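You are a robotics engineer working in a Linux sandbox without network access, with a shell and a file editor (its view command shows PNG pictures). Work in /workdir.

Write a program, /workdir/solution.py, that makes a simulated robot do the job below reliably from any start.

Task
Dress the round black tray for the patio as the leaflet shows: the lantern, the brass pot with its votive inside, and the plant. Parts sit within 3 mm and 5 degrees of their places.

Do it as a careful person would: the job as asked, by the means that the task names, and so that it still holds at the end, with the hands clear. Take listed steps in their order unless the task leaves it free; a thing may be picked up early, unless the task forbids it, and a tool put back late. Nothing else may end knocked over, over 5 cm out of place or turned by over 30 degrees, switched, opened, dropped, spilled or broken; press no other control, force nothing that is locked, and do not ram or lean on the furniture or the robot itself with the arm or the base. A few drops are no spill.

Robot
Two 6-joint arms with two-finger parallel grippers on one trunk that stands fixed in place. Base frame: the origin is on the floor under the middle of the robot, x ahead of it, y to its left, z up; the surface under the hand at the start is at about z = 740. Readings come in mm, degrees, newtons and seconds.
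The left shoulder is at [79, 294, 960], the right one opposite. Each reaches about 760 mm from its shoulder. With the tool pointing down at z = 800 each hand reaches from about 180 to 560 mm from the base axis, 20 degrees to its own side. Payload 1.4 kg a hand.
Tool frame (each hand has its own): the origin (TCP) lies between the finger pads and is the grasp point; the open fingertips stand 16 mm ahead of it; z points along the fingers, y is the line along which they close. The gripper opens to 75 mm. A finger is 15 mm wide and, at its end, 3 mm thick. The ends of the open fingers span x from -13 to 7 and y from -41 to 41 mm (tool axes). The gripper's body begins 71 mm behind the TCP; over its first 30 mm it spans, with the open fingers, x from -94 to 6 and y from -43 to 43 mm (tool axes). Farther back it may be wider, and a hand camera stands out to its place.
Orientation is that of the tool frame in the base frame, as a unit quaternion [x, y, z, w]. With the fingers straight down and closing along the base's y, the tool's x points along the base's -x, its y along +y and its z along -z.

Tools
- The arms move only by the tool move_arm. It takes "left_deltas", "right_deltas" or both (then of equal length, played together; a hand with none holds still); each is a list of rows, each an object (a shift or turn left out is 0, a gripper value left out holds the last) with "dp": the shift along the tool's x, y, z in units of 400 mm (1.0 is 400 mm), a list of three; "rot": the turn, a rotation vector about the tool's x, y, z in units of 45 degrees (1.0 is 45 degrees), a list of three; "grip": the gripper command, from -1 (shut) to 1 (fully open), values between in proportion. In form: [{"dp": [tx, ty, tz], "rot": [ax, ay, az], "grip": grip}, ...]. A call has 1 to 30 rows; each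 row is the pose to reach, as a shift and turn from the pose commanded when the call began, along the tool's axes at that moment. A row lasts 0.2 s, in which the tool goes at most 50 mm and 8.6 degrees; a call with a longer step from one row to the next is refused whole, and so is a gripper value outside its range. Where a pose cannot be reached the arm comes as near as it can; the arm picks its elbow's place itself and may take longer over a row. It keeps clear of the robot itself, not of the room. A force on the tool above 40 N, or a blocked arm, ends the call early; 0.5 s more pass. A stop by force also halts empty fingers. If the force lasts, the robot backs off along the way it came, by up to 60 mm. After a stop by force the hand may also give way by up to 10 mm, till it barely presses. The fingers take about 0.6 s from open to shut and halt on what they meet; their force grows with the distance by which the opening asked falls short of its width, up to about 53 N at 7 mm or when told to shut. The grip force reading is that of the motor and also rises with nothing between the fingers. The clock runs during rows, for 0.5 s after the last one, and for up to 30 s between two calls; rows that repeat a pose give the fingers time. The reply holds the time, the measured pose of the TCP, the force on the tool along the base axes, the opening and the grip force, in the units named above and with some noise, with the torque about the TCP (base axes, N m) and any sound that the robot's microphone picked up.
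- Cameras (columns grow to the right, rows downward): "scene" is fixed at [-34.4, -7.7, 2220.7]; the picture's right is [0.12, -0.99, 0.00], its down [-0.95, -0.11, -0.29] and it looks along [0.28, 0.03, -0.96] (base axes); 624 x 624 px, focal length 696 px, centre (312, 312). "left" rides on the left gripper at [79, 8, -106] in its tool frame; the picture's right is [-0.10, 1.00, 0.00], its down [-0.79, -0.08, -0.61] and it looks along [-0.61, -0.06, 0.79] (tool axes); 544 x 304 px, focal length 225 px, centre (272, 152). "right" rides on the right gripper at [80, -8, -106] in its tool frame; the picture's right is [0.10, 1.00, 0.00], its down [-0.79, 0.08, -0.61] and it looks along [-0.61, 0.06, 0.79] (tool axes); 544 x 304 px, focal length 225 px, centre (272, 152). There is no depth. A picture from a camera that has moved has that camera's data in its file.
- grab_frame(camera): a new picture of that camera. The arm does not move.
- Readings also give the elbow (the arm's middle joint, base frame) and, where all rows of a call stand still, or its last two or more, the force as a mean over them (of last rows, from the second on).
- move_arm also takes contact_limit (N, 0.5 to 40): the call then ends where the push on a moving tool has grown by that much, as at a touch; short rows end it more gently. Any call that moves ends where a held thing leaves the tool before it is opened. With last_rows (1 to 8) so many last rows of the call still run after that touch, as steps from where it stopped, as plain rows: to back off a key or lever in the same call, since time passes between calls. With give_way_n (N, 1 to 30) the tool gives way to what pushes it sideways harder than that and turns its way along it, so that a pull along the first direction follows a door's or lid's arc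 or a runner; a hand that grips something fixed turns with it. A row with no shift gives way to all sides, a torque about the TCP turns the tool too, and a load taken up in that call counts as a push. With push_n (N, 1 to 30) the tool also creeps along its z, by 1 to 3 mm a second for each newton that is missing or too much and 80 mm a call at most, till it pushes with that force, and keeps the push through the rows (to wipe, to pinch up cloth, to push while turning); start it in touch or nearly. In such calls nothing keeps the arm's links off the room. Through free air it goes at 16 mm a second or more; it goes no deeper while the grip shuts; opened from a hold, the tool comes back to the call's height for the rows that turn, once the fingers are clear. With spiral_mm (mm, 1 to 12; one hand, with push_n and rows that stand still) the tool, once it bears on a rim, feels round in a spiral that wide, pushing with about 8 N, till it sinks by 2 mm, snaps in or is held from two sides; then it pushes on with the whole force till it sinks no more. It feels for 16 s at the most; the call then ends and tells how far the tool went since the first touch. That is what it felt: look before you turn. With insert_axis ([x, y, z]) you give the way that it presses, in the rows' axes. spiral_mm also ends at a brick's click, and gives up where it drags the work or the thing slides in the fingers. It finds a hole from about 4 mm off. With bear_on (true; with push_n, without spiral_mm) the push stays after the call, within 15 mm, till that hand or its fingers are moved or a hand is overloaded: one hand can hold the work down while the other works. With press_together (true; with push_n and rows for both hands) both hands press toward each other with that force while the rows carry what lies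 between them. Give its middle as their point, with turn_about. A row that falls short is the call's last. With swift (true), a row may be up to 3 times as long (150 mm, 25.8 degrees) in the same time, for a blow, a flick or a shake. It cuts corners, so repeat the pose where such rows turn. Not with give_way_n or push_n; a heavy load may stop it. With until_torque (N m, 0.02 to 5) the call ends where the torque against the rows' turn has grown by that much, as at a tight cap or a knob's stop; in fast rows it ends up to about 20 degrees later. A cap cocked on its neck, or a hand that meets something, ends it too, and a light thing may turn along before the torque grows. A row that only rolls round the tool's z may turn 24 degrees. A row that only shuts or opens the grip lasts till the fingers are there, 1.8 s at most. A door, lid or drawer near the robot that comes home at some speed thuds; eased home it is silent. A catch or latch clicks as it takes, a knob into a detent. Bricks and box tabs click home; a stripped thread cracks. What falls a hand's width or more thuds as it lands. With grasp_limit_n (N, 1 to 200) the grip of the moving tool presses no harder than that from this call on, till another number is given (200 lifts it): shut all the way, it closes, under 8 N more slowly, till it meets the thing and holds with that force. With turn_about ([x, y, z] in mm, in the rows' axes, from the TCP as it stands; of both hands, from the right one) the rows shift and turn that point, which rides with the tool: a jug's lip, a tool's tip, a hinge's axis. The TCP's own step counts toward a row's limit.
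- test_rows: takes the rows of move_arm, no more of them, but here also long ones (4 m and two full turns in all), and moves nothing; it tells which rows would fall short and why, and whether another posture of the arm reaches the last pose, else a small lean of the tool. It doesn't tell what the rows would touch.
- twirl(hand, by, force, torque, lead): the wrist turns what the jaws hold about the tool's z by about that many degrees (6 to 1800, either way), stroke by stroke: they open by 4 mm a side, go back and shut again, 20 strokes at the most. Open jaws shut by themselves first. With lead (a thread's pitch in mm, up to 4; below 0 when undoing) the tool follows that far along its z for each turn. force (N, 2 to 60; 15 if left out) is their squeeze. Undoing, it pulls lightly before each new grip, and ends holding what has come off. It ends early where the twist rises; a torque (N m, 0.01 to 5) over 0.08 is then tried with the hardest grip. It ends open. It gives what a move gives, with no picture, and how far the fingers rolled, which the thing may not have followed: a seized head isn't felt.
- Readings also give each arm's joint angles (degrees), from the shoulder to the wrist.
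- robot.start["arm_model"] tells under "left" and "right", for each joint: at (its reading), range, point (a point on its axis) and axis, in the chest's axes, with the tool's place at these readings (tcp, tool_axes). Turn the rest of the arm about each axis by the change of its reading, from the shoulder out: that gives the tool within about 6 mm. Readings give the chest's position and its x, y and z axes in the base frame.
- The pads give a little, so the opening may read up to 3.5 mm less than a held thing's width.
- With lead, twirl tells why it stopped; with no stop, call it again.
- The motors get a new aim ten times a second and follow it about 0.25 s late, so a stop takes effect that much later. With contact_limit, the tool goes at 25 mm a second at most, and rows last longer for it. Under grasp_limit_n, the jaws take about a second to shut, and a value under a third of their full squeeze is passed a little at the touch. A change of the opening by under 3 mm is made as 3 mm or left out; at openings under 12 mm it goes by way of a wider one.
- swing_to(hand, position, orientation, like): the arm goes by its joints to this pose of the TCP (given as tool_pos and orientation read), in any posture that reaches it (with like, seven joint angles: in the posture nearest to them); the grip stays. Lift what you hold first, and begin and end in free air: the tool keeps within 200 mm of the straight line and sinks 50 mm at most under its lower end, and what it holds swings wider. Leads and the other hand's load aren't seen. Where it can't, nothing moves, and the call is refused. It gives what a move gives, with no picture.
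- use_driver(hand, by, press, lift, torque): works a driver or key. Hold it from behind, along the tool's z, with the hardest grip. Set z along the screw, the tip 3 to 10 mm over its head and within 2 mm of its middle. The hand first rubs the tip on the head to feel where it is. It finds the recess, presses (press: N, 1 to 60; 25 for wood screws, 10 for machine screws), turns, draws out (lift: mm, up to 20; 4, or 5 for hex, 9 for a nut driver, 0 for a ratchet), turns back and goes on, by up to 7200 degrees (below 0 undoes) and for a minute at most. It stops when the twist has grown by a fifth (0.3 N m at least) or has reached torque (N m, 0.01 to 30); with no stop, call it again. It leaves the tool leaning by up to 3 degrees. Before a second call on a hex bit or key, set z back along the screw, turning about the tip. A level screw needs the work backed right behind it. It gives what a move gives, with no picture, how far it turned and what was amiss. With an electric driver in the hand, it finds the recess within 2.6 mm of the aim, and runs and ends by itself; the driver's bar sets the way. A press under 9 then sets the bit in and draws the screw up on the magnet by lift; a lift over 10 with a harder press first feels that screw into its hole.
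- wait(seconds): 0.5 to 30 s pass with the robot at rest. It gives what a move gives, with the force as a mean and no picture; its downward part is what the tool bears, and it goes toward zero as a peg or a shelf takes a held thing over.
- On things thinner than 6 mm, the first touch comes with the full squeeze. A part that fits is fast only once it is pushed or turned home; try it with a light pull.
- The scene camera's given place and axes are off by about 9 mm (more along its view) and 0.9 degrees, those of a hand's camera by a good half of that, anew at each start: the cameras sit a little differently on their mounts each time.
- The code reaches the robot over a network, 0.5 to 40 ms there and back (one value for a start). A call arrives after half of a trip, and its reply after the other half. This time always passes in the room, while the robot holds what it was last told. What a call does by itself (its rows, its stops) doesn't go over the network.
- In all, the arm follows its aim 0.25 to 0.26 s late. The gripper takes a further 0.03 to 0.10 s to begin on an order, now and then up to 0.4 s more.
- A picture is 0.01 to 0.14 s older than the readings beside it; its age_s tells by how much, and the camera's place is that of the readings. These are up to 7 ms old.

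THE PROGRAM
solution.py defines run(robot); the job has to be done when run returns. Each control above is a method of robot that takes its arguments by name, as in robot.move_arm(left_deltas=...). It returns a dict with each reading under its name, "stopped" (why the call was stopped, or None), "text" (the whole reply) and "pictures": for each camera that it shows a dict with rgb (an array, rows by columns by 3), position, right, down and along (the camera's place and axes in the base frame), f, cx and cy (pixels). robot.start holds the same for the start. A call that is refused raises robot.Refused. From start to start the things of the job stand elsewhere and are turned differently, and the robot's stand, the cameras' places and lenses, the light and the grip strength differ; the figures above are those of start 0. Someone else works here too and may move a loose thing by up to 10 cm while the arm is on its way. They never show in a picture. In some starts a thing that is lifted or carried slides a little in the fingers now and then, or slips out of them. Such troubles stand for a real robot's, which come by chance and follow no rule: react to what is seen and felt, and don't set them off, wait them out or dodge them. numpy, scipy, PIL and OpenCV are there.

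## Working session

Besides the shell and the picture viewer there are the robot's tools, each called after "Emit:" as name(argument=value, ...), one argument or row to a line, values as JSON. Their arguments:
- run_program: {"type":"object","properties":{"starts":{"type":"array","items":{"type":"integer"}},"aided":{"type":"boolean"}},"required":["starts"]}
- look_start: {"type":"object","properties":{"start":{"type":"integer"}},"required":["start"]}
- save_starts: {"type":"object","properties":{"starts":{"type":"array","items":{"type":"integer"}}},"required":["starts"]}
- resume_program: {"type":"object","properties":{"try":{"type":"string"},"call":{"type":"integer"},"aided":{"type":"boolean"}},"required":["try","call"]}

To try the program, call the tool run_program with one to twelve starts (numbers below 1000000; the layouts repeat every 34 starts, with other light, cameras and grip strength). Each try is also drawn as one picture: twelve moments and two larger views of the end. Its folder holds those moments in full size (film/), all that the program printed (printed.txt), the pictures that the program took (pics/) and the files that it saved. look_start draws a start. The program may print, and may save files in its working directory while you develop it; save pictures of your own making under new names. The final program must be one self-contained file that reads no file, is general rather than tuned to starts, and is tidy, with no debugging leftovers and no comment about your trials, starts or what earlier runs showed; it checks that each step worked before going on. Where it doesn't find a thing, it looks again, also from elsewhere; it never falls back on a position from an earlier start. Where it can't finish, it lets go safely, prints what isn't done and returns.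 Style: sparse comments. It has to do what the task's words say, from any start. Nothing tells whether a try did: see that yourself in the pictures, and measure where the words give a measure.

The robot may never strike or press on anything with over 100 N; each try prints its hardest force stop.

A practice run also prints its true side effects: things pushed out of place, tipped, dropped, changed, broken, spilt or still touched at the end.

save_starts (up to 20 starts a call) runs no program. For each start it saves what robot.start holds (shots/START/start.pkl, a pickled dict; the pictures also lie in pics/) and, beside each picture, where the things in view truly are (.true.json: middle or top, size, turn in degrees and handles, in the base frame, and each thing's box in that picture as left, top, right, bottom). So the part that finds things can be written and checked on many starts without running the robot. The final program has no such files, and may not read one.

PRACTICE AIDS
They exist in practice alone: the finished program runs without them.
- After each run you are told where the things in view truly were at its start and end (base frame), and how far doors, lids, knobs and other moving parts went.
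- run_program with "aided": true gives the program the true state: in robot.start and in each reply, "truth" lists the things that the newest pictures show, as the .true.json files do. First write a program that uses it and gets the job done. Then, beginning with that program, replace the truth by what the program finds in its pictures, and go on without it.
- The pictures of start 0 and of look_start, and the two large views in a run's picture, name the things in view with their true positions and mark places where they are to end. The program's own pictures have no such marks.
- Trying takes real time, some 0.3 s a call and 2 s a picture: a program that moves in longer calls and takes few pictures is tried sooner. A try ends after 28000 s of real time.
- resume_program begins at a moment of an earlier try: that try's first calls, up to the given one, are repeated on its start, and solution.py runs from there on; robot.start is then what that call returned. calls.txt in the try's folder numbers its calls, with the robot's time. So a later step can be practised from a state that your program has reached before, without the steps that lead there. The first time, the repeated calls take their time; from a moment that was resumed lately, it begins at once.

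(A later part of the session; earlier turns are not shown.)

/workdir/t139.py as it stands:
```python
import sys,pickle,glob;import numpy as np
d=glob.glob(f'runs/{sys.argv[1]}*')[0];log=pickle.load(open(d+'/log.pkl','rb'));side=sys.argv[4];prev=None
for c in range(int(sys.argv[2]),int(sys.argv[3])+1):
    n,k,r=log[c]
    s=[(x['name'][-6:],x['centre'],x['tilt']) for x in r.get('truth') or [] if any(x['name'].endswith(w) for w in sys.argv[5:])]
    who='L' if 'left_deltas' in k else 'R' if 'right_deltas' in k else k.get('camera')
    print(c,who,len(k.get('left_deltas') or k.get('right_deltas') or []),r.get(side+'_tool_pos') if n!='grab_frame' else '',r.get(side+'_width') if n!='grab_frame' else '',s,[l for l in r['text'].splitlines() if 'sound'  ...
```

```bash
cd /workdir; python t139.py 038_start403 0 26 left candle sleeve votive | cut -c1-230; echo; python t139.py 039_start403 12 40 left candle sleeve votive | cut -c1-230
```

```text
0 None 0 [454.4, 171.2, 862.5] 75.0 [] []
1 L 6 [464.7, 184.9, 825.8] 75.0 [] []
2 left 0   [] []
3 L 18 [457.4, 217.7, 822.0] 61.9 [] []
4 left 0   [] []
5 L 8 [456.6, 218.9, 800.3] 61.9 [] []
6 left 0   [] []
7 L 13 [456.5, 220.4, 766.1] 61.9 [] []
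8 left 0   [] []
9 L 6 [456.6, 219.7, 766.5] 39.5 [('candle', [335.0, 305.0, 785.0], 0), ('sleeve', [498.0, 379.0, 815.0], 0), ('votive', [461.0, 222.0, 762.0], 180)] []
10 L 3 [456.6, 219.7, 766.5] 39.3 [('candle', [335.0, 305.0, 785.0], 0), ('sleeve', [498.0, 379.0, 815.0], 0), ('votive', [461.0, 222.0, 762.0], 180)] []
11 left 0   [('candle', [335.0, 305.0, 785.0], 0), ('sleeve', [498.0, 379.0, 815.0], 0), ('votive', [461.0, 222.0, 762.0], 180)] []
12 L 10 [455.4, 220.0, 789.8] 39.3 [('candle', [335.0, 305.0, 785.0], 0), ('sleeve', [498.0, 379.0, 815.0], 0), ('votive', [460.0, 222.0, 784.0], 180)] []
13 left 0   [('candle', [335.0, 305.0, 785.0], 0), ('sleeve', [498.0, 379.0, 815.0], 0), ('votive', [459.0, 222.0, 784.0], 180)] []
14 L 30 [412.1, 231.0, 1117.4] 39.3 [('candle', [335.0, 305.0, 785.0], 0), ('sleeve', [498.0, 379.0, 815.0], 0), ('votive', [417.0, 231.0, 1113.0], 147)] []
15 L 24 [361.2, 395.9, 788.9] 39.1 [('candle', [334.0, 305.0, 785.0], 0), ('sleeve', [498.0, 379.0, 815.0], 0), ('votive', [363.0, 397.0, 786.0], 90)] []
16 left 0   [('candle', [334.0, 305.0, 785.0], 0), ('sleeve', [498.0, 379.0, 815.0], 0), ('votive', [363.0, 397.0, 786.0], 90)] []
17 L 11 [361.0, 394.8, 765.5] 39.1 [('candle', [334.0, 305.0, 785.0], 0), ('sleeve', [498.0, 379.0, 815.0], 0), ('votive', [363.0, 397.0, 763.0], 90)] []
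18 L 6 [362.6, 394.8, 766.4] 53.0 [('candle', [331.0, 302.0, 785.0], 0), ('sleeve', [498.0, 379.0, 815.0], 0), ('votive', [367.0, 400.0, 760.0], 90)] []
19 L 12 [363.1, 395.2, 810.9] 53.0 [('candle', [331.0, 302.0, 785.0], 0), ('sleeve', [498.0, 379.0, 815.0], 0), ('votive', [367.0, 400.0, 760.0], 90)] []
20 left 0   [('candle', [331.0, 302.0, 785.0], 0), ('sleeve', [498.0, 379.0, 815.0], 0), ('votive', [367.0, 400.0, 760.0], 90)] []
21 L 30 [378.2, 431.2, 937.8] 75.0 [('candle', [322.0, 300.0, 785.0], 0), ('sleeve', [504.0, 384.0, 815.0], 0), ('votive', [367.0, 400.0, 760.0], 90)] []
22 L 9 [385.8, 443.9, 839.7] 75.0 [('candle', [322.0, 300.0, 785.0], 0), ('sleeve', [504.0, 384.0, 815.0], 0), ('votive', [367.0, 400.0, 760.0], 90)] []
23 left 0   [('candle', [322.0, 300.0, 785.0], 0), ('sleeve', [504.0, 384.0, 815.0], 0), ('votive', [367.0, 400.0, 760.0], 90)] []
24 L 19 [480.8, 422.4, 974.6] 75.0 [('candle', [322.0, 300.0, 785.0], 0), ('sleeve', [504.0, 384.0, 815.0], 0), ('votive', [367.0, 400.0, 760.0], 90)] []
25 left 0   [('candle', [322.0, 300.0, 785.0], 0), ('sleeve', [504.0, 384.0, 815.0], 0), ('votive', [367.0, 400.0, 760.0], 90)] []
26 L 15 [382.9, 424.1, 849.0] 75.0 [('candle', [322.0, 300.0, 785.0], 0), ('sleeve', [504.0, 384.0, 815.0], 0), ('votive', [367.0, 400.0, 760.0], 90)] []

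12 L 7 [445.6, 195.7, 823.3] 75.0 [('candle', [335.0, 305.0, 785.0], 0), ('sleeve', [498.0, 379.0, 815.0], 0), ('votive', [469.0, 263.0, 760.0], 90)] []
13 left 0   [('candle', [335.0, 305.0, 785.0], 0), ('sleeve', [498.0, 379.0, 815.0], 0), ('votive', [469.0, 263.0, 760.0], 90)] []
14 L 5 [446.2, 194.6, 823.2] 75.0 [('candle', [335.0, 305.0, 785.0], 0), ('sleeve', [498.0, 379.0, 815.0], 0), ('votive', [469.0, 263.0, 760.0], 90)] []
15 left 0   [('candle', [335.0, 305.0, 785.0], 0), ('sleeve', [498.0, 379.0, 815.0], 0), ('votive', [469.0, 263.0, 760.0], 90)] []
16 L 9 [469.3, 259.2, 820.4] 61.9 [('candle', [335.0, 305.0, 785.0], 0), ('sleeve', [498.0, 379.0, 815.0], 0), ('votive', [469.0, 263.0, 760.0], 90)] []
17 left 0   [('candle', [335.0, 305.0, 785.0], 0), ('sleeve', [498.0, 379.0, 815.0], 0), ('votive', [469.0, 263.0, 760.0], 90)] []
18 L 9 [467.9, 262.4, 798.5] 61.9 [('candle', [335.0, 305.0, 785.0], 0), ('sleeve', [498.0, 379.0, 815.0], 0), ('votive', [469.0, 263.0, 760.0], 90)] []
19 left 0   [('candle', [335.0, 305.0, 785.0], 0), ('sleeve', [498.0, 379.0, 815.0], 0), ('votive', [469.0, 263.0, 760.0], 90)] []
20 L 13 [467.7, 262.0, 765.0] 61.9 [('candle', [335.0, 305.0, 785.0], 0), ('sleeve', [498.0, 379.0, 815.0], 0), ('votive', [469.0, 263.0, 760.0], 90)] []
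21 left 0   [('candle', [335.0, 305.0, 785.0], 0), ('sleeve', [498.0, 379.0, 815.0], 0), ('votive', [469.0, 263.0, 760.0], 90)] []
22 L 6 [469.4, 260.9, 766.5] 39.0 [('candle', [335.0, 305.0, 785.0], 0), ('sleeve', [498.0, 379.0, 815.0], 0), ('votive', [472.0, 263.0, 760.0], 90)] []
23 L 3 [469.5, 260.8, 766.5] 39.0 [('candle', [335.0, 305.0, 785.0], 0), ('sleeve', [498.0, 379.0, 815.0], 0), ('votive', [472.0, 263.0, 760.0], 90)] []
24 left 0   [('candle', [335.0, 305.0, 785.0], 0), ('sleeve', [498.0, 379.0, 815.0], 0), ('votive', [472.0, 263.0, 760.0], 90)] []
25 L 10 [471.9, 259.8, 791.6] 39.0 [('candle', [335.0, 305.0, 785.0], 0), ('sleeve', [498.0, 379.0, 815.0], 0), ('votive', [474.0, 262.0, 784.0], 90)] []
26 left 0   [('candle', [335.0, 305.0, 785.0], 0), ('sleeve', [498.0, 379.0, 815.0], 0), ('votive', [474.0, 262.0, 784.0], 90)] []
27 L 30 [364.9, 399.4, 791.0] 39.0 [('candle', [335.0, 305.0, 785.0], 0), ('sleeve', [498.0, 379.0, 815.0], 0), ('votive', [367.0, 400.0, 785.0], 90)] []
28 L 1 [365.0, 399.4, 790.7] 39.0 [('candle', [335.0, 305.0, 785.0], 0), ('sleeve', [498.0, 379.0, 815.0], 0), ('votive', [368.0, 400.0, 784.0], 90)] []
29 left 0   [('candle', [335.0, 305.0, 785.0], 0), ('sleeve', [498.0, 379.0, 815.0], 0), ('votive', [368.0, 400.0, 784.0], 90)] []
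30 L 11 [366.7, 398.6, 766.0] 39.0 [('candle', [335.0, 305.0, 785.0], 0), ('sleeve', [498.0, 379.0, 815.0], 0), ('votive', [369.0, 400.0, 760.0], 90)] []
31 L 6 [366.5, 398.2, 766.5] 52.8 [('candle', [335.0, 305.0, 785.0], 0), ('sleeve', [501.0, 381.0, 815.0], 0), ('votive', [368.0, 400.0, 760.0], 90)] []
32 L 12 [366.7, 398.3, 809.9] 53.0 [('candle', [335.0, 305.0, 785.0], 0), ('sleeve', [501.0, 381.0, 815.0], 0), ('votive', [368.0, 400.0, 760.0], 90)] []
33 left 0   [('candle', [335.0, 305.0, 785.0], 0), ('sleeve', [501.0, 381.0, 815.0], 0), ('votive', [368.0, 400.0, 760.0], 90)] []
34 L 30 [386.2, 441.9, 945.0] 75.0 [('candle', [327.0, 302.0, 785.0], 0), ('sleeve', [508.0, 386.0, 815.0], 0), ('votive', [368.0, 400.0, 760.0], 90)] []
35 L 8 [387.3, 444.8, 841.1] 75.0 [('candle', [327.0, 302.0, 785.0], 0), ('sleeve', [508.0, 386.0, 815.0], 0), ('votive', [368.0, 400.0, 760.0], 90)] []
36 left 0   [('candle', [327.0, 302.0, 785.0], 0), ('sleeve', [508.0, 386.0, 815.0], 0), ('votive', [368.0, 400.0, 760.0], 90)] []
37 L 19 [480.8, 423.2, 973.3] 75.0 [('candle', [327.0, 302.0, 785.0], 0), ('sleeve', [508.0, 386.0, 815.0], 0), ('votive', [368.0, 400.0, 760.0], 90)] []
38 left 0   [('candle', [327.0, 302.0, 785.0], 0), ('sleeve', [508.0, 386.0, 815.0], 0), ('votive', [368.0, 400.0, 760.0], 90)] []
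39 L 15 [384.9, 425.3, 849.1] 75.0 [('candle', [327.0, 302.0, 785.0], 0), ('sleeve', [508.0, 386.0, 815.0], 0), ('votive', [368.0, 400.0, 760.0], 90)] []
40 left 0   [('candle', [327.0, 302.0, 785.0], 0), ('sleeve', [508.0, 386.0, 815.0], 0), ('votive', [368.0, 400.0, 760.0], 90)] []
```

```bash
cd /workdir; cat src/i_job.py
```

```text
# ---------------------------------------------------------------- the job

FLOOR = 5.
PLAN = (7.7, -84.7), (-76.7, 35.8), (69.9, 48.3)  # the leaflet's plant, pot and lantern, from the tray's middle
SWEEP = (660, 110, 30), (630, 380, 25), (440, 440, 5), (430, 240, 5), (270, 360, 0)
SPRIG_SWEEP = (340, -380, 38), (200, -490, 20), (120, -270, 15), (-20, -400, 5), (-90, -520, 0)
SEARCH_ORDER = 'leaflet', 'planter', 'sleeve', 'pot', 'lantern base', 'lantern lid', 'pot lid', 'candle', 'votive', 'block'


class Job(Gardener):
    """The leaflet's steps, each checked and tried again if it went wrong."""

    def __init__(self, robot):
        super().__init__(robot)
        tray, pot, base, sleeve = (self.parts[name] for name in ('tray', 'pot', 'lantern base', 'sleeve'))
        self.redos_left = 4
        right, front, back = (Seat(tray, (x, y, FLOOR)) for x, y in PLAN)
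        self.seats = {'planter': right, 'pot': front, 'lantern base': back,
                      'votive': Seat(pot, (0, 0, 5), 7.5, 57, front), 'candle': Seat(base, (0, 0, 7), 20.5, 0, back),
                      'sleeve': Seat(base, (0, 0, 7), 8.5, 90, back),
                      'pot lid': Seat(pot, (0, 0, 54.7), 7, 0, front), 'lantern lid': Seat(sleeve, (0, 0, 142.7), 7, 0, back)}

    def survey(self, arm, spots, distance=400, lowest=None, bearing=None, through=None):
        """Pictures of spots of the table, leaving out those that the camera cannot get to."""
        views = []
        for x, y, slant in spots:
            try:
                self.view_from(arm, np.array([x, y, TABLE]), distance, slant, row=78, bearing=bearing,
                               lowest=lowest or (940 if x < 500 else 990), through=through or self.known())
                views.append(self.look(arm))
            except Trouble as trouble:
                dbg('skipped view', x, y, trouble)
        return views

    def sweep(self, arm, jitter=0.):
        """Pictures of an arm's side of the table."""
        self.park(self.other(arm))
        spots = np.array(SWEEP) * [1, arm.side, 1] + [0, 40, 0]
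        return self.survey(arm, spots + self.random.normal(size=spots.shape) * [jitter, jitter, 0], 400 - jitter)

    def calibrate(self, arm):
        """Looks at the tray from several sides."""
        self.park(self.other(arm))
        views = []
        for slant, twist in (20, 0), (10, 55), (28, -50), (5, -20), (35, 20), (15, 80):
            spot = np.array([400, 45 + 40 * arm.side, TABLE]) if self.tray.T is None else self.tray.spot()
            self.view_from(arm, spot, 370, slant, twist=twist * arm.side * RAD, row=95, lowest=975, through=self.known())
            views.append(self.look(arm, *[self.tray] * (self.tray.T is not None)))
            if self.tray.T is None:
                self.find(self.tray, views[-1:])
            if sum(self.sighted(view, self.tray) for view in views) == 3:
                self.learn_wood(views)
                return views
        self.tray.T = None
        raise Trouble('the tray was not found')

    def explore(self):
        views = []
        for arm in self.arms:
            views += self.calibrate(arm)[:1] + self.sweep(arm)
        for more in (True, True, False):
            for name in SEARCH_ORDER:
                if self.parts[name].T is None:
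                    self.find(self.parts[name], views)
            if all(part.T is not None for part in self.parts.values()) or not more:
                break
            views = self.sweep(self.right, 40) + self.sweep(self.left, 40)
        if self.leaflet.T is None:
            raise Trouble('the leaflet was not found')
        self.spot_sprigs()

    def loose_sprigs(self):
        return [sprig for sprig in self.sprigs if sprig not in self.placed]

    def spot_sprigs(self):
        """Finds the loose sprigs anew, also behind the leaflet and, after setbacks, on the tray."""
        arm, jitter = self.right, 12 * min(self.setbacks, 4)
        for either in self.arms:
            self.rise(either)
        self.park(self.left)
        views = []
        for spot, slant, distance, bearing in ((100, -200), 50, 300, -100), ((70, -230), 35, 260, -135):
            x, y = (self.leaflet.T @ [*spot, 0, 1])[:2] + self.random.normal(size=2) * jitter / 2
            views += self.survey(arm, [(x, y, slant)], distance + 20, 900, bearing * RAD)
        spots = np.array(SPRIG_SWEEP + ((0, -60, 15), (-60, -200, 10)) * (self.setbacks > 1), float)
        spots[:, :2] += self.tray.spot()[:2] + self.random.normal(size=(len(spots), 2)) * jitter
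        views += self.survey(arm, spots, 335, 920)
        if self.block.T is None or self.block.missed > 1:
            self.find(self.block, views)
        self.find_sprigs(views, self.loose_sprigs())

    def nearest_arm(self, spot):
        return min(self.arms, key=lambda arm: norm((arm.shoulder - spot) * [0, 1, 0] + [0, 30, 0]))

    def rise(self, arm):
        """Lifts a hand straight up, above all that may stand where it is not expected."""
        height = TABLE + 200 - arm.tool()[Z, 3]
        if height > 0:
            self.go(arm, self.raised(arm, arm.q, height))

    def end_views(self, thing):
        """Pictures of a lying part from above and from both its ends, which tell its top from its bottom."""
        x, y, _ = thing.middle()
        arm, heading = self.nearest_arm(thing.spot()), np.arctan2(thing.T[Y, Z], thing.T[X, Z])
        self.park(self.other(arm))
        return [view for slant, end in ((45, 0), (45, np.pi), (10, 0))
                for view in self.survey(arm, [(x, y, slant)], 170 + thing.shape.height, TABLE + 60, heading + end, [thing, self.tray])]

    def search(self, thing):
        """Looks for a lost part: around where it last was, then over the whole table."""
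        last, thing.T = None if thing.T is None else thing.spot(), None
        seat = self.seats.get(thing.name)

        def spotted(views, near=None):
            if seat and seat.depth and seat.host in self.placed and self.find(thing, views, seat.spot()[Z] + 2, seat.spot(), 30, lean=3):
                return True
            levels = (TABLE, near), (TABLE + FLOOR, self.tray.spot())
            if any(self.find(thing, views, *level) for level in levels):
                return True
            for z, around in levels if thing.shape.on_side is not None else ():
                if self.find(thing, views, z, around, lying=True):
                    middle = thing.middle()
                    return self.find(thing, self.end_views(thing) + views[-2:], z, middle, lying=True)
            return len(views) > 4 and self.find(thing, views, TABLE + 9, near, lean=8)

        for arm in self.arms:
            self.rise(arm)
        if last is not None:
            arm, views = self.nearest_arm(last), []
            self.park(self.other(arm))
            for dx, dy in (0, 0), (70, 70), (-70, -70), (70, -70), (-70, 70):
                views += self.survey(arm, [(last[X] + dx, last[Y] + dy, 5)], 330, 940)
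                if len(views) > 1 and spotted(views, last):
                    return
        views = []
        for arm in self.arms:
            views += self.sweep(arm, 30) + self.survey(arm, [(*self.tray.spot()[:2], 10)])
        if not spotted(views):
            raise Trouble(f'the {thing.name} was not found')

    def inspect(self, thing, distance=210, times=None):
        """Looks at a thing from close by, and finds a part again if it has gone."""
        is_sprig = thing in self.sprigs
        wanted = times or 1 + is_sprig
        for slant in 15, 32, 5, 40, 22:
            if thing.T is None or thing.missed > 1:
                if is_sprig:
                    break
                self.search(thing)
            spot = thing.middle() + UP * thing.shape.height / 2 * thing.T[Z, Z] * (not is_sprig)
            arm = self.nearest_arm(spot)
            self.park(self.other(arm))
            self.view_from(arm, spot, distance, slant, through=[thing, *self.sprigs])
            missed = thing.missed
            if self.sighted(self.look(arm, thing), thing):
                thing.missed, wanted = 0, wanted - 1
            else:
                thing.missed = max(thing.missed, missed + 1)
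            if not wanted:
                return
        raise Trouble(f'the {thing.name} cannot be made out')

    def put_aside(self, thing, avoid):
        self.inspect(thing)
        _, arm, grasp = self.choose(thing, None, self.arms)
        if not arm:
            raise Trouble(f'the {thing.name} is out of reach')
        self.take(arm, thing, HOLDS[thing.name], grasp)
        self.put_down(arm, avoid)

    def stand_up(self, thing):
        """Sets a part that has fallen over upright, after turning it on the table if need be."""
        for _ in range(3):
            if thing.tilt() < 45 * RAD:
                return
            (_, hold, grasp), arm = min(((self.rearrangement(arm, thing), arm) for arm in self.arms), key=lambda option: option[0][0])
            dbg('stand up', thing.name, arm.name, _, hold and np.arccos(-grasp[2, 2]) / RAD)
            if not hold:
                self.make_room(thing, lambda: any(self.rearrangement(arm, thing)[1] for arm in self.arms))
            else:
                self.take(arm, thing, hold, grasp)
                self.put_down(arm)
            self.inspect(thing)
        raise Trouble(f'the {thing.name} lies on its side')

    def make_room(self, thing, works):
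        """Moves a neighbour without which taking a thing works, or else the thing itself, to a free place."""
        loose = [other for other in self.known() if other.name in self.seats and other not in self.placed]
        for other in sorted(loose, key=lambda other: norm(other.spot() - thing.spot()) or np.inf):
            if other is not thing:
                T, other.T = other.T, None
                helps, other.T = norm(T[:3, 3] - thing.spot()) < 300 and works(), T
            if (other is thing or helps) and self.choose(other, None, self.arms)[1]:
                return self.put_aside(other, thing)
        raise Trouble(f'the {thing.name} is out of reach')

    def sits(self, arm, thing, seat):
        """Whether a part that has been let go shows in its place."""
        self.rest(thing, seat.host, seat.spot, 1. if seat.depth else 100.)
        views = [self.look(arm, seat.host, thing)]
        for slant in (0, 20):
            self.view_from(arm, thing.spot() + [0, 0, thing.shape.height], 300 - 50 * bool(seat.depth), slant, row=85, through=self.known())
            views.append(self.look(arm, seat.host, thing))
            if self.sighted(views[-1], thing):
                break
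        seat.miss(thing)  # dbg
        off = thing.spot() - seat.target()
        twist = wrap(np.arctan2(thing.T[Y, X], thing.T[X, X]), np.pi / 2) if thing is self.planter else 0
        return (any(self.sighted(view, thing) for view in views) and norm(off[:2]) < seat.leeway + .3 + .2 * self.setbacks
                and abs(off[Z]) < 2.5 and max(thing.tilt(), abs(twist)) < 2.5 * RAD)

    def fit_part(self, name):
        thing, seat = self.parts[name], self.seats[name]
        if seat.host.missed and not self.covered(seat.host):
            self.inspect(seat.host, 210 + seat.host.shape.radius)
        self.inspect(thing)
        self.stand_up(thing)
        if not self.choose(thing, seat, self.arms)[1]:
            self.make_room(thing, lambda: self.choose(thing, seat, self.arms)[1])
            self.inspect(thing)
        _, arm, grasp = self.choose(thing, seat, self.arms)
        if not arm:
            raise Trouble(f'the {name} is out of reach')
        self.take(arm, thing, HOLDS[name], grasp)
        try:
            self.lower(arm, seat)
        finally:
            self.park(self.other(arm))
        self.let_go(arm)
        if not self.sits(arm, thing, seat):
            raise Trouble(f'the {name} is not in its place')
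        self.placed[thing] = seat
        dbg('placed', name, [(other.name, round(norm((other.spot() - seat.root.spot())[:2]), 1)) for other in self.stack(seat)])

    def strayed(self, thing, limit=2.8):
        """Whether a part that has been placed is no longer where the plan has it."""
        if thing.T is None:
            return True
        off = thing.spot() - self.placed[thing].root.spot()
        return thing not in self.sprigs and (norm(off[:2]) > limit or thing.tilt() > 4 * RAD)

    def undo_strays(self):
        """Frees the first part that has strayed of what stands over it, so that it is set anew."""
        planted = len(self.loose_sprigs()) < len(self.sprigs)
        for lowest, seat in self.placed.items():
            if lowest in self.sprigs or lowest is self.planter and planted or not self.redos_left:
                continue
            if lowest.missed > 2 and not self.covered(lowest):
                self.persist(self.inspect, lowest, 260)
            if self.strayed(lowest, 2.3 if self.redos_left > 2 else 2.8):
                dbg('UNSTACK', lowest.name)
                self.redos_left -= 1
                stack = self.stack(seat)
                for thing in stack[:stack.index(lowest):-1]:
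                    del self.placed[thing]
                    self.persist(self.put_aside, thing, lowest)
                del self.placed[lowest]
                return

    def ready_sprig(self, arm, seat):
        """A sprig that lies well for planting. If none does, one is laid out anew.

        Those that stand in the block come last: pulling at them may jolt others off it.
        """
        for turns_left in (2, 1, 0):
            if any(sprig.T is None or sprig.missed for sprig in self.loose_sprigs()):
                self.spot_sprigs()
            loose = [sprig for sprig in self.loose_sprigs() if sprig.T is not None]
            if not loose:
                raise Trouble('no more sprigs were found')
            for sprig in filter(seat.holds, loose):
                return sprig
            loose = [sprig for sprig in loose if sprig.tilt() > 8 * RAD or self.setbacks > 3] or loose
            cost, sprig = min(((self.choose(sprig, seat, [arm])[0], sprig) for sprig in loose), key=lambda option: option[0])
            if cost < 15 - 4 * turns_left + self.setbacks or not turns_left:
                break
            better, other = min(((self.rearrangement(arm, sprig)[0], sprig) for sprig in loose), key=lambda option: option[0])
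            if not np.isfinite(better) or better > cost + 4:
                break
            self.inspect(other)
            _, hold, grasp = self.rearrangement(arm, other)
            dbg('rearrange', better, hold and hold.width, hold is ASKEW)
            if hold:
                self.take(arm, other, hold, grasp)
                self.lay_down(arm)
                self.inspect(other, times=1)
        return sprig

    def fit_sprig(self, seat):
        arm, views = self.right, []
        sprig = self.ready_sprig(arm, seat)
        if not seat.holds(sprig):
            self.inspect(sprig)
            grasp = self.choose(sprig, seat, [arm])[2]
            if grasp is None:
                raise Trouble('no sprig is within reach')
            self.take(arm, sprig, HOLDS['sprig'], grasp)
            views.append(self.plant(arm, seat))
        if not (self.shows_planted(sprig, views) and seat.holds(sprig)):
            sprig.missed = 1
            raise Trouble('a sprig is not in its hole')
        self.socket(sprig, seat.spot())
        self.placed[sprig] = seat
        dbg('placed sprig')

    def free_hands(self):
        """Puts down what the hands hold and draws them back."""
        for arm, gently in itertools.product(self.arms, (True, True, False)):
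            try:
                if arm.held and arm.grips() and gently:
                    self.put_down(arm)
                elif arm.hold:
                    if arm.held and arm.grips():
                        self.sink(arm)
                    if arm.held:
                        arm.held.missed = 1
                    self.let_go(arm)
            except Trouble as trouble:
                dbg('TROUBLE in recovery', trouble)

    def persist(self, step, *arguments):
        """Tries a step until it has worked. Parts that have gone from their places are found first."""
        for self.setbacks in range(8):
            try:
                for part in self.vanished():
                    self.inspect(part)
                return step(*arguments)
            except (Trouble, ValueError) as trouble:
                dbg('TROUBLE', repr(trouble), trace=not isinstance(trouble, Trouble))
                last = trouble
                self.free_hands()
        raise last

    def fit_parts(self):
        while to_do := [name for name in self.seats if self.parts[name] not in self.placed]:
            self.persist(self.fit_part, to_do[0])
            self.undo_strays()

    def fit_sprigs(self):
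        for sprig in self.loose_sprigs():
            sprig.missed = 1
        for seat in self.holes():
            if all(norm(seat.spot() - taken.spot()) > 20 for taken in self.placed.values()):
                self.persist(self.fit_sprig, seat)

    def review(self):
        """Looks over the finished tray. A sprig that does not show no longer counts as placed."""
        views = []
        for arm in self.arms:
            self.park(self.other(arm))
            self.view_from(arm, self.tray.spot() + [0, 0, 90], 300, 10, row=95, through=self.known())
            views.append(self.look(arm, self.tray, self.parts['lantern lid'], self.parts['pot lid']))
        for sprig in self.sprigs:
            if sprig in self.placed and not self.shows_planted(sprig, views):
                del self.placed[sprig]
        dbg('review', [(thing.name, round(float(norm((thing.spot() - seat.root.spot())[:2])), 1), thing.missed) for thing, seat in self.placed.items()])

    def left_over(self):
        things = [self.parts[name] for name in self.seats] + self.sprigs
        return [thing.name for thing in things if thing not in self.placed or self.strayed(thing)]

    def dress(self):
        self.persist(self.explore)
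        for last_round in False, True:
            self.fit_parts()
            self.fit_sprigs()
            self.persist(self.review)
            if last_round or not self.left_over():
                return
            self.undo_strays()

    def finish(self):
        for arm in self.arms:
            try:
                self.park(arm)
            except Trouble as trouble:
                print(f'Not parked: {trouble}.')
        missing = self.left_over()
        print(f'Not in place: {", ".join(missing)}.' if missing else 'The tray is dressed.')


def run(robot):
    job = Job(robot)
    try:
        job.dress()
    except Exception as trouble:
        dbg('TROUBLE, the last', repr(trouble), trace=True)
        print(f'Stopped: {trouble}.')
        job.free_hands()
    job.finish()
```

```bash
cd /workdir; cat src/f_plan.py
```

```text
# ---------------------------------------------------------------- planning

POST = Shape([(0, 0), (52, 0), (52, 125), (0, 125)])
GUARD = Shape([(-156, 0), (156, 0), (156, 63), (-156, 63)], depth=850)
LOW_ZONE = Shape([(-150, 0), (170, 0), (170, 38), (-150, 38)], depth=500)
TALL_ZONE = Shape([(0, 0), (300, 0), (300, 300), (0, 300)], depth=500)
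WALL = Shape([(0, 0), (60, 0), (60, 600), (0, 600)], depth=2000)
PARKED = np.array([72, -5, 95, 80, 0, 0]) * RAD


class Planner(Scene):
    """Collision-free moves and places to look from."""

    def solids(self, ignore=()):
        """The things, the robot's own stand, the wall and the neighbours' stretches of the table."""
        if self.tray.T is None:
            return self.bodies(ignore) + [TRUNK]
        low = 800 + 4 * min(self.setbacks, 4)
        zones = (LOW_ZONE, 0, low), (LOW_ZONE, 0, -low), (TALL_ZONE, 190, 920), (TALL_ZONE, 190, -920), (WALL, 440, 0)
        return self.bodies(ignore) + [TRUNK] + [(zone, shift(*self.tray.spot() + [x, y, 0])) for zone, x, y in zones]

    def clearance(self, arm, q, opening=None, ignore=(), floor=TABLE, alone=False):
        """The least distance to anything, for each row of joint readings. alone: as if it had no load and no partner."""
        centres, radii, T = arm.balls(q, arm.width if opening is None else opening)
        big = radii >= 15
        as_read = carry(shift(z=-797) @ chain(arm.shoulder, q)[0], hand_dots(OPEN))
        guard = 4 * (GUARD.distance(as_read) - np.maximum(radii[9:], 6.5) - 6).min(-1)
        if arm.held and not alone:
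            skin = carry(T @ arm.held.T, arm.held.shape.skin)
            centres, radii = np.concatenate([centres, skin], -2), np.r_[radii, np.zeros(skin.shape[-2])]
            big = np.r_[big, np.arange(skin.shape[-2]) % 9 == 0]
        room = (centres[..., Z] - radii).min(-1) - floor
        room = np.where(room > 0, room * (1 + 2 * alone), room)
        for shape, there in self.solids([arm.held, *ignore]):
            room = np.minimum(room, (shape.distance(carry(inverse(there), centres)) - radii).min(-1) + shape.give)
        post = POST.distance(centres[..., 8:, :] - arm.shoulder + [0, 0, 70]) - radii[8:]
        own = norm(centres[..., 8:, :][..., big[8:], None, :] - centres[..., None, :4, :], axis=-1) - radii[8:][big[8:], None] - 38
        room = np.min([room, guard, post.min(-1), own.min((-1, -2))], 0)
        if alone:
            return room
        theirs, sizes, _ = self.other(arm).balls(self.other(arm).q, self.other(arm).width)
        keep = (sizes >= 15) | (np.arange(len(sizes)) % 6 == 0)
        few = big | (np.arange(len(radii)) % 6 == 0)
        apart = norm(centres[..., few, None, :] - theirs[keep], axis=-1) - radii[few, None] - sizes[keep] - 20
        return np.minimum(room, apart.min((-1, -2)))

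    @staticmethod
    def leg(arm, a, b):
        """Joint readings from a to b: straight and without tipping the hand, if the arm can."""
        ends = arm.links(np.array([a, b]))[0]
        f = np.linspace(0, 1, int(max(norm(ends[1, :3, 3] - ends[0, :3, 3]) / 14, abs(b - a).max() / (4 * RAD))) + 3)[:, None]
        plain = a + f * (b - a)
        R = arm.links(plain)[0][:, :3, :3]
        up = (R @ unit(ends[0, 2, :3] * (1 - f) + ends[1, 2, :3] * f)[..., None])[..., 0]
        level = arm.solve(pose(turn(np.cross(up, [0, 0, 1])) @ R, ends[0, :3, 3] * (1 - f) + ends[1, :3, 3] * f))
        level[[0, -1]] = a, b
        smooth = within(level[1:-1], -RAD).all() and abs(np.diff(level, axis=0)).max() < 12 * RAD
        return level if smooth else plain

    @staticmethod
    def raised(arm, q, height):
        """Readings that put the tool this much higher, as straight above as the arm can."""
        T = arm.links(q)[0]
        inward = unit((arm.shoulder - T[:3, 3]) * [1, 1, 0])
        for back in (0, 15, 40):
            higher = arm.solve(shift(*inward * back + [0, 0, height]) @ T)
            if within(higher):
                return higher
        return np.clip(q - [0, height / 450, 0, 0, 0, 0], LOW, HIGH)

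    def route(self, arm, goal, opening, level, margin=14.):
        """The shortest low way to these readings that keeps clear, if possible above a level, as a list of legs."""
        ends = np.array([arm.q, goal])
        spots = arm.links(ends)[0][:, :3, 3]
        floor = TABLE + 14
        at_ends = self.clearance(arm, ends, opening, floor=floor)
        checked = {}

        def free(a, b):
            key = a.tobytes() + b.tobytes()
            if key not in checked:
                leg = self.leg(arm, a, b)
                T = arm.links(leg)[0]
                needed = margin
                for k in (0, 1):
                    away = np.maximum(norm(T[:, :3, 3] - spots[k], axis=1), 100 * abs(leg - ends[k]).max(1))
                    aside = norm(T[:, :2, 3] - spots[k, :2], axis=1) + 60 * abs(leg - ends[k])[:, [0, 4, 5]].max(1)
                    needed = np.minimum(needed, at_ends[k] - 2 + .08 * away + .3 * aside)
                checked[key] = leg if (self.clearance(arm, leg, opening, floor=floor) >= needed).all() else None
            return checked[key]

        def attempt(stops):
            stops = [q for k, q in enumerate(stops) if k == 0 or abs(q - stops[k - 1]).max() > 1e-4]
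            legs = []
            for a, b in zip(stops, stops[1:]):
                legs.append(free(a, b))
                if legs[-1] is None:
                    return None
            return legs

        top = spots[:, Z].max()
        heights = [(0, 0)] + sorted({tuple(np.maximum(z - spots[:, Z], 0)) for z in np.r_[
            spots[:, Z].min() + np.arange(15, top - spots[:, Z].min(), 25), top + np.array([0, 15, 30, 50, 75, 105, 140, 190])]})
        heights.sort(key=lambda pair: (spots[:, Z] + pair).min() < level)
        stages = [[self.raised(arm, q, h) if h > 1 else q for q, h in zip(ends, pair)] for pair in heights]
        for a, b in stages:
            legs = attempt([arm.q, a, b, goal])
            if legs is not None:
                return legs
        random = np.random.default_rng(0)
        starts = [a for a, _ in stages if attempt([arm.q, a]) is not None]
        stops = [b for _, b in stages if attempt([b, goal]) is not None]
        for k in range(260):
            a, b = starts[random.integers(len(starts))], stops[random.integers(len(stops))]
            f = random.uniform()
            via = a + f * (b - a) + random.normal(size=6) * (6 + k / 8) * RAD
            if within(via) and (not arm.held or arm.links(via)[0][2, :3] @ arm.tool()[2, :3] > .9 - k / 600):
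                legs = attempt([arm.q, a, via, b, goal])
                if legs is not None:
                    return legs
        if margin > 5:
            return self.route(arm, goal, opening, level, 5.)
        raise Trouble(f'no free way for the {arm.name} arm')

    def go(self, arm, goal, opening=None, level=TABLE):
        """Moves to these readings, and sets the empty fingers on the way."""
        legs = self.route(arm, goal, None if opening is None else max(opening, arm.width), level)
        dbg('go', arm.name, len(legs), arm.links(goal)[0][:3, 3], goal / RAD, level=2)
        if legs:
            arm.travel(legs, 26. if arm.held else 42., opening)
        elif opening is not None:
            arm.grip(opening)

    def park(self, arm, insist=True):
        """Swings an arm out to its side, if need be after the other one."""
        goal = PARKED * [arm.side, 1, 1, 1, 1, 1]
        try:
            if abs(goal - arm.q).max() > 3 * RAD:
                self.go(arm, goal, None if arm.held else OPEN)
        except Trouble:
            if not insist or self.other(arm).hold:
                raise
            self.park(self.other(arm), False)
            self.park(arm, False)

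    @staticmethod
    def strain(q):
        """A cost for postures near the joints' limits or with the arm stretched out."""
        spare = np.minimum(q - LOW, HIGH - q)
        spare[..., 2] = np.minimum(spare[..., 2], q[..., 2] - STRETCHED)
        return (np.maximum(1 - spare / (22 * RAD), 0) ** 2).sum(-1) + .15 * (q[..., 4:] ** 2).sum(-1)

    def viewpoints(self, arm, probes, distance, slant=15., bearing=None, twist=None, row=62, lowest=0., through=()):
        """Readings at which these points show well above the fingers, at about this distance and slant; best first."""
        spot = probes.mean(0)
        home = np.arctan2(*(arm.shoulder - spot)[1::-1])
        d, tilt, around, roll = grid(distance * np.array([.85, 1, 1.2, 1.5]), np.arange(0, 80, 9) * RAD,
                                     np.arange(0, 360, 20) * RAD, np.array([0, -30, 30, -60, 60, -90, 90, -125, 125, 180]) * RAD)
        aimed = shift(*spot) @ spin(Z, home + around + np.pi) @ spin(Y, np.pi - tilt) @ shift(z=-d) @ spin(Z, roll + np.pi / 2)
        tools = aimed @ spin(X, np.arctan2(row - CENTRE[1], FOCAL)) @ inverse(arm.lens())
        q = arm.solve(tools)
        cost = abs(tilt / RAD - slant) / 14 + 3.5 * abs(np.log(d / distance)) + self.strain(q) + .4 * norm(q - arm.q, axis=1)
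        if bearing is not None:
            cost += 3 * np.sin(tilt) * abs(wrap(home + around - bearing))
        if twist is not None:
            cost += 3 * abs(q[:, 5] - twist)
        order = np.argsort(cost)
        order = order[within(q[order], 2 * RAD) & (tools[order, Z, 3] > lowest)]
        centres, radii, _ = self.other(arm).balls(self.other(arm).q, self.other(arm).width)
        for first in range(0, len(order), 60):
            batch = order[first:first + 60]
            for k in batch[self.clearance(arm, q[batch], OPEN) > 18]:
                eye = aimed[k, :3, 3]
                ray = np.linspace(probes, eye, 25).reshape(-1, 3)
                if (norm(ray[:, None] - centres, axis=2) > radii + 6).all() and not self.hidden(probes, eye, through, 12., 1.):
                    yield q[k]

    def view_from(self, arm, spot, distance, slant=15., **wishes):
        """Moves the camera to where it sees a spot."""
        self.go_to_any(arm, self.viewpoints(arm, spot + circle(18, 0, np.arange(4) * np.pi / 2), distance, slant, **wishes))

    def go_to_any(self, arm, goals):
        for goal in itertools.islice(goals, 6):
            try:
                return self.go(arm, goal, None if arm.held else OPEN)
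            except Trouble as trouble:
                dbg('no way', trouble)
        raise Trouble(f'the {arm.name} camera finds no place to look from')
```

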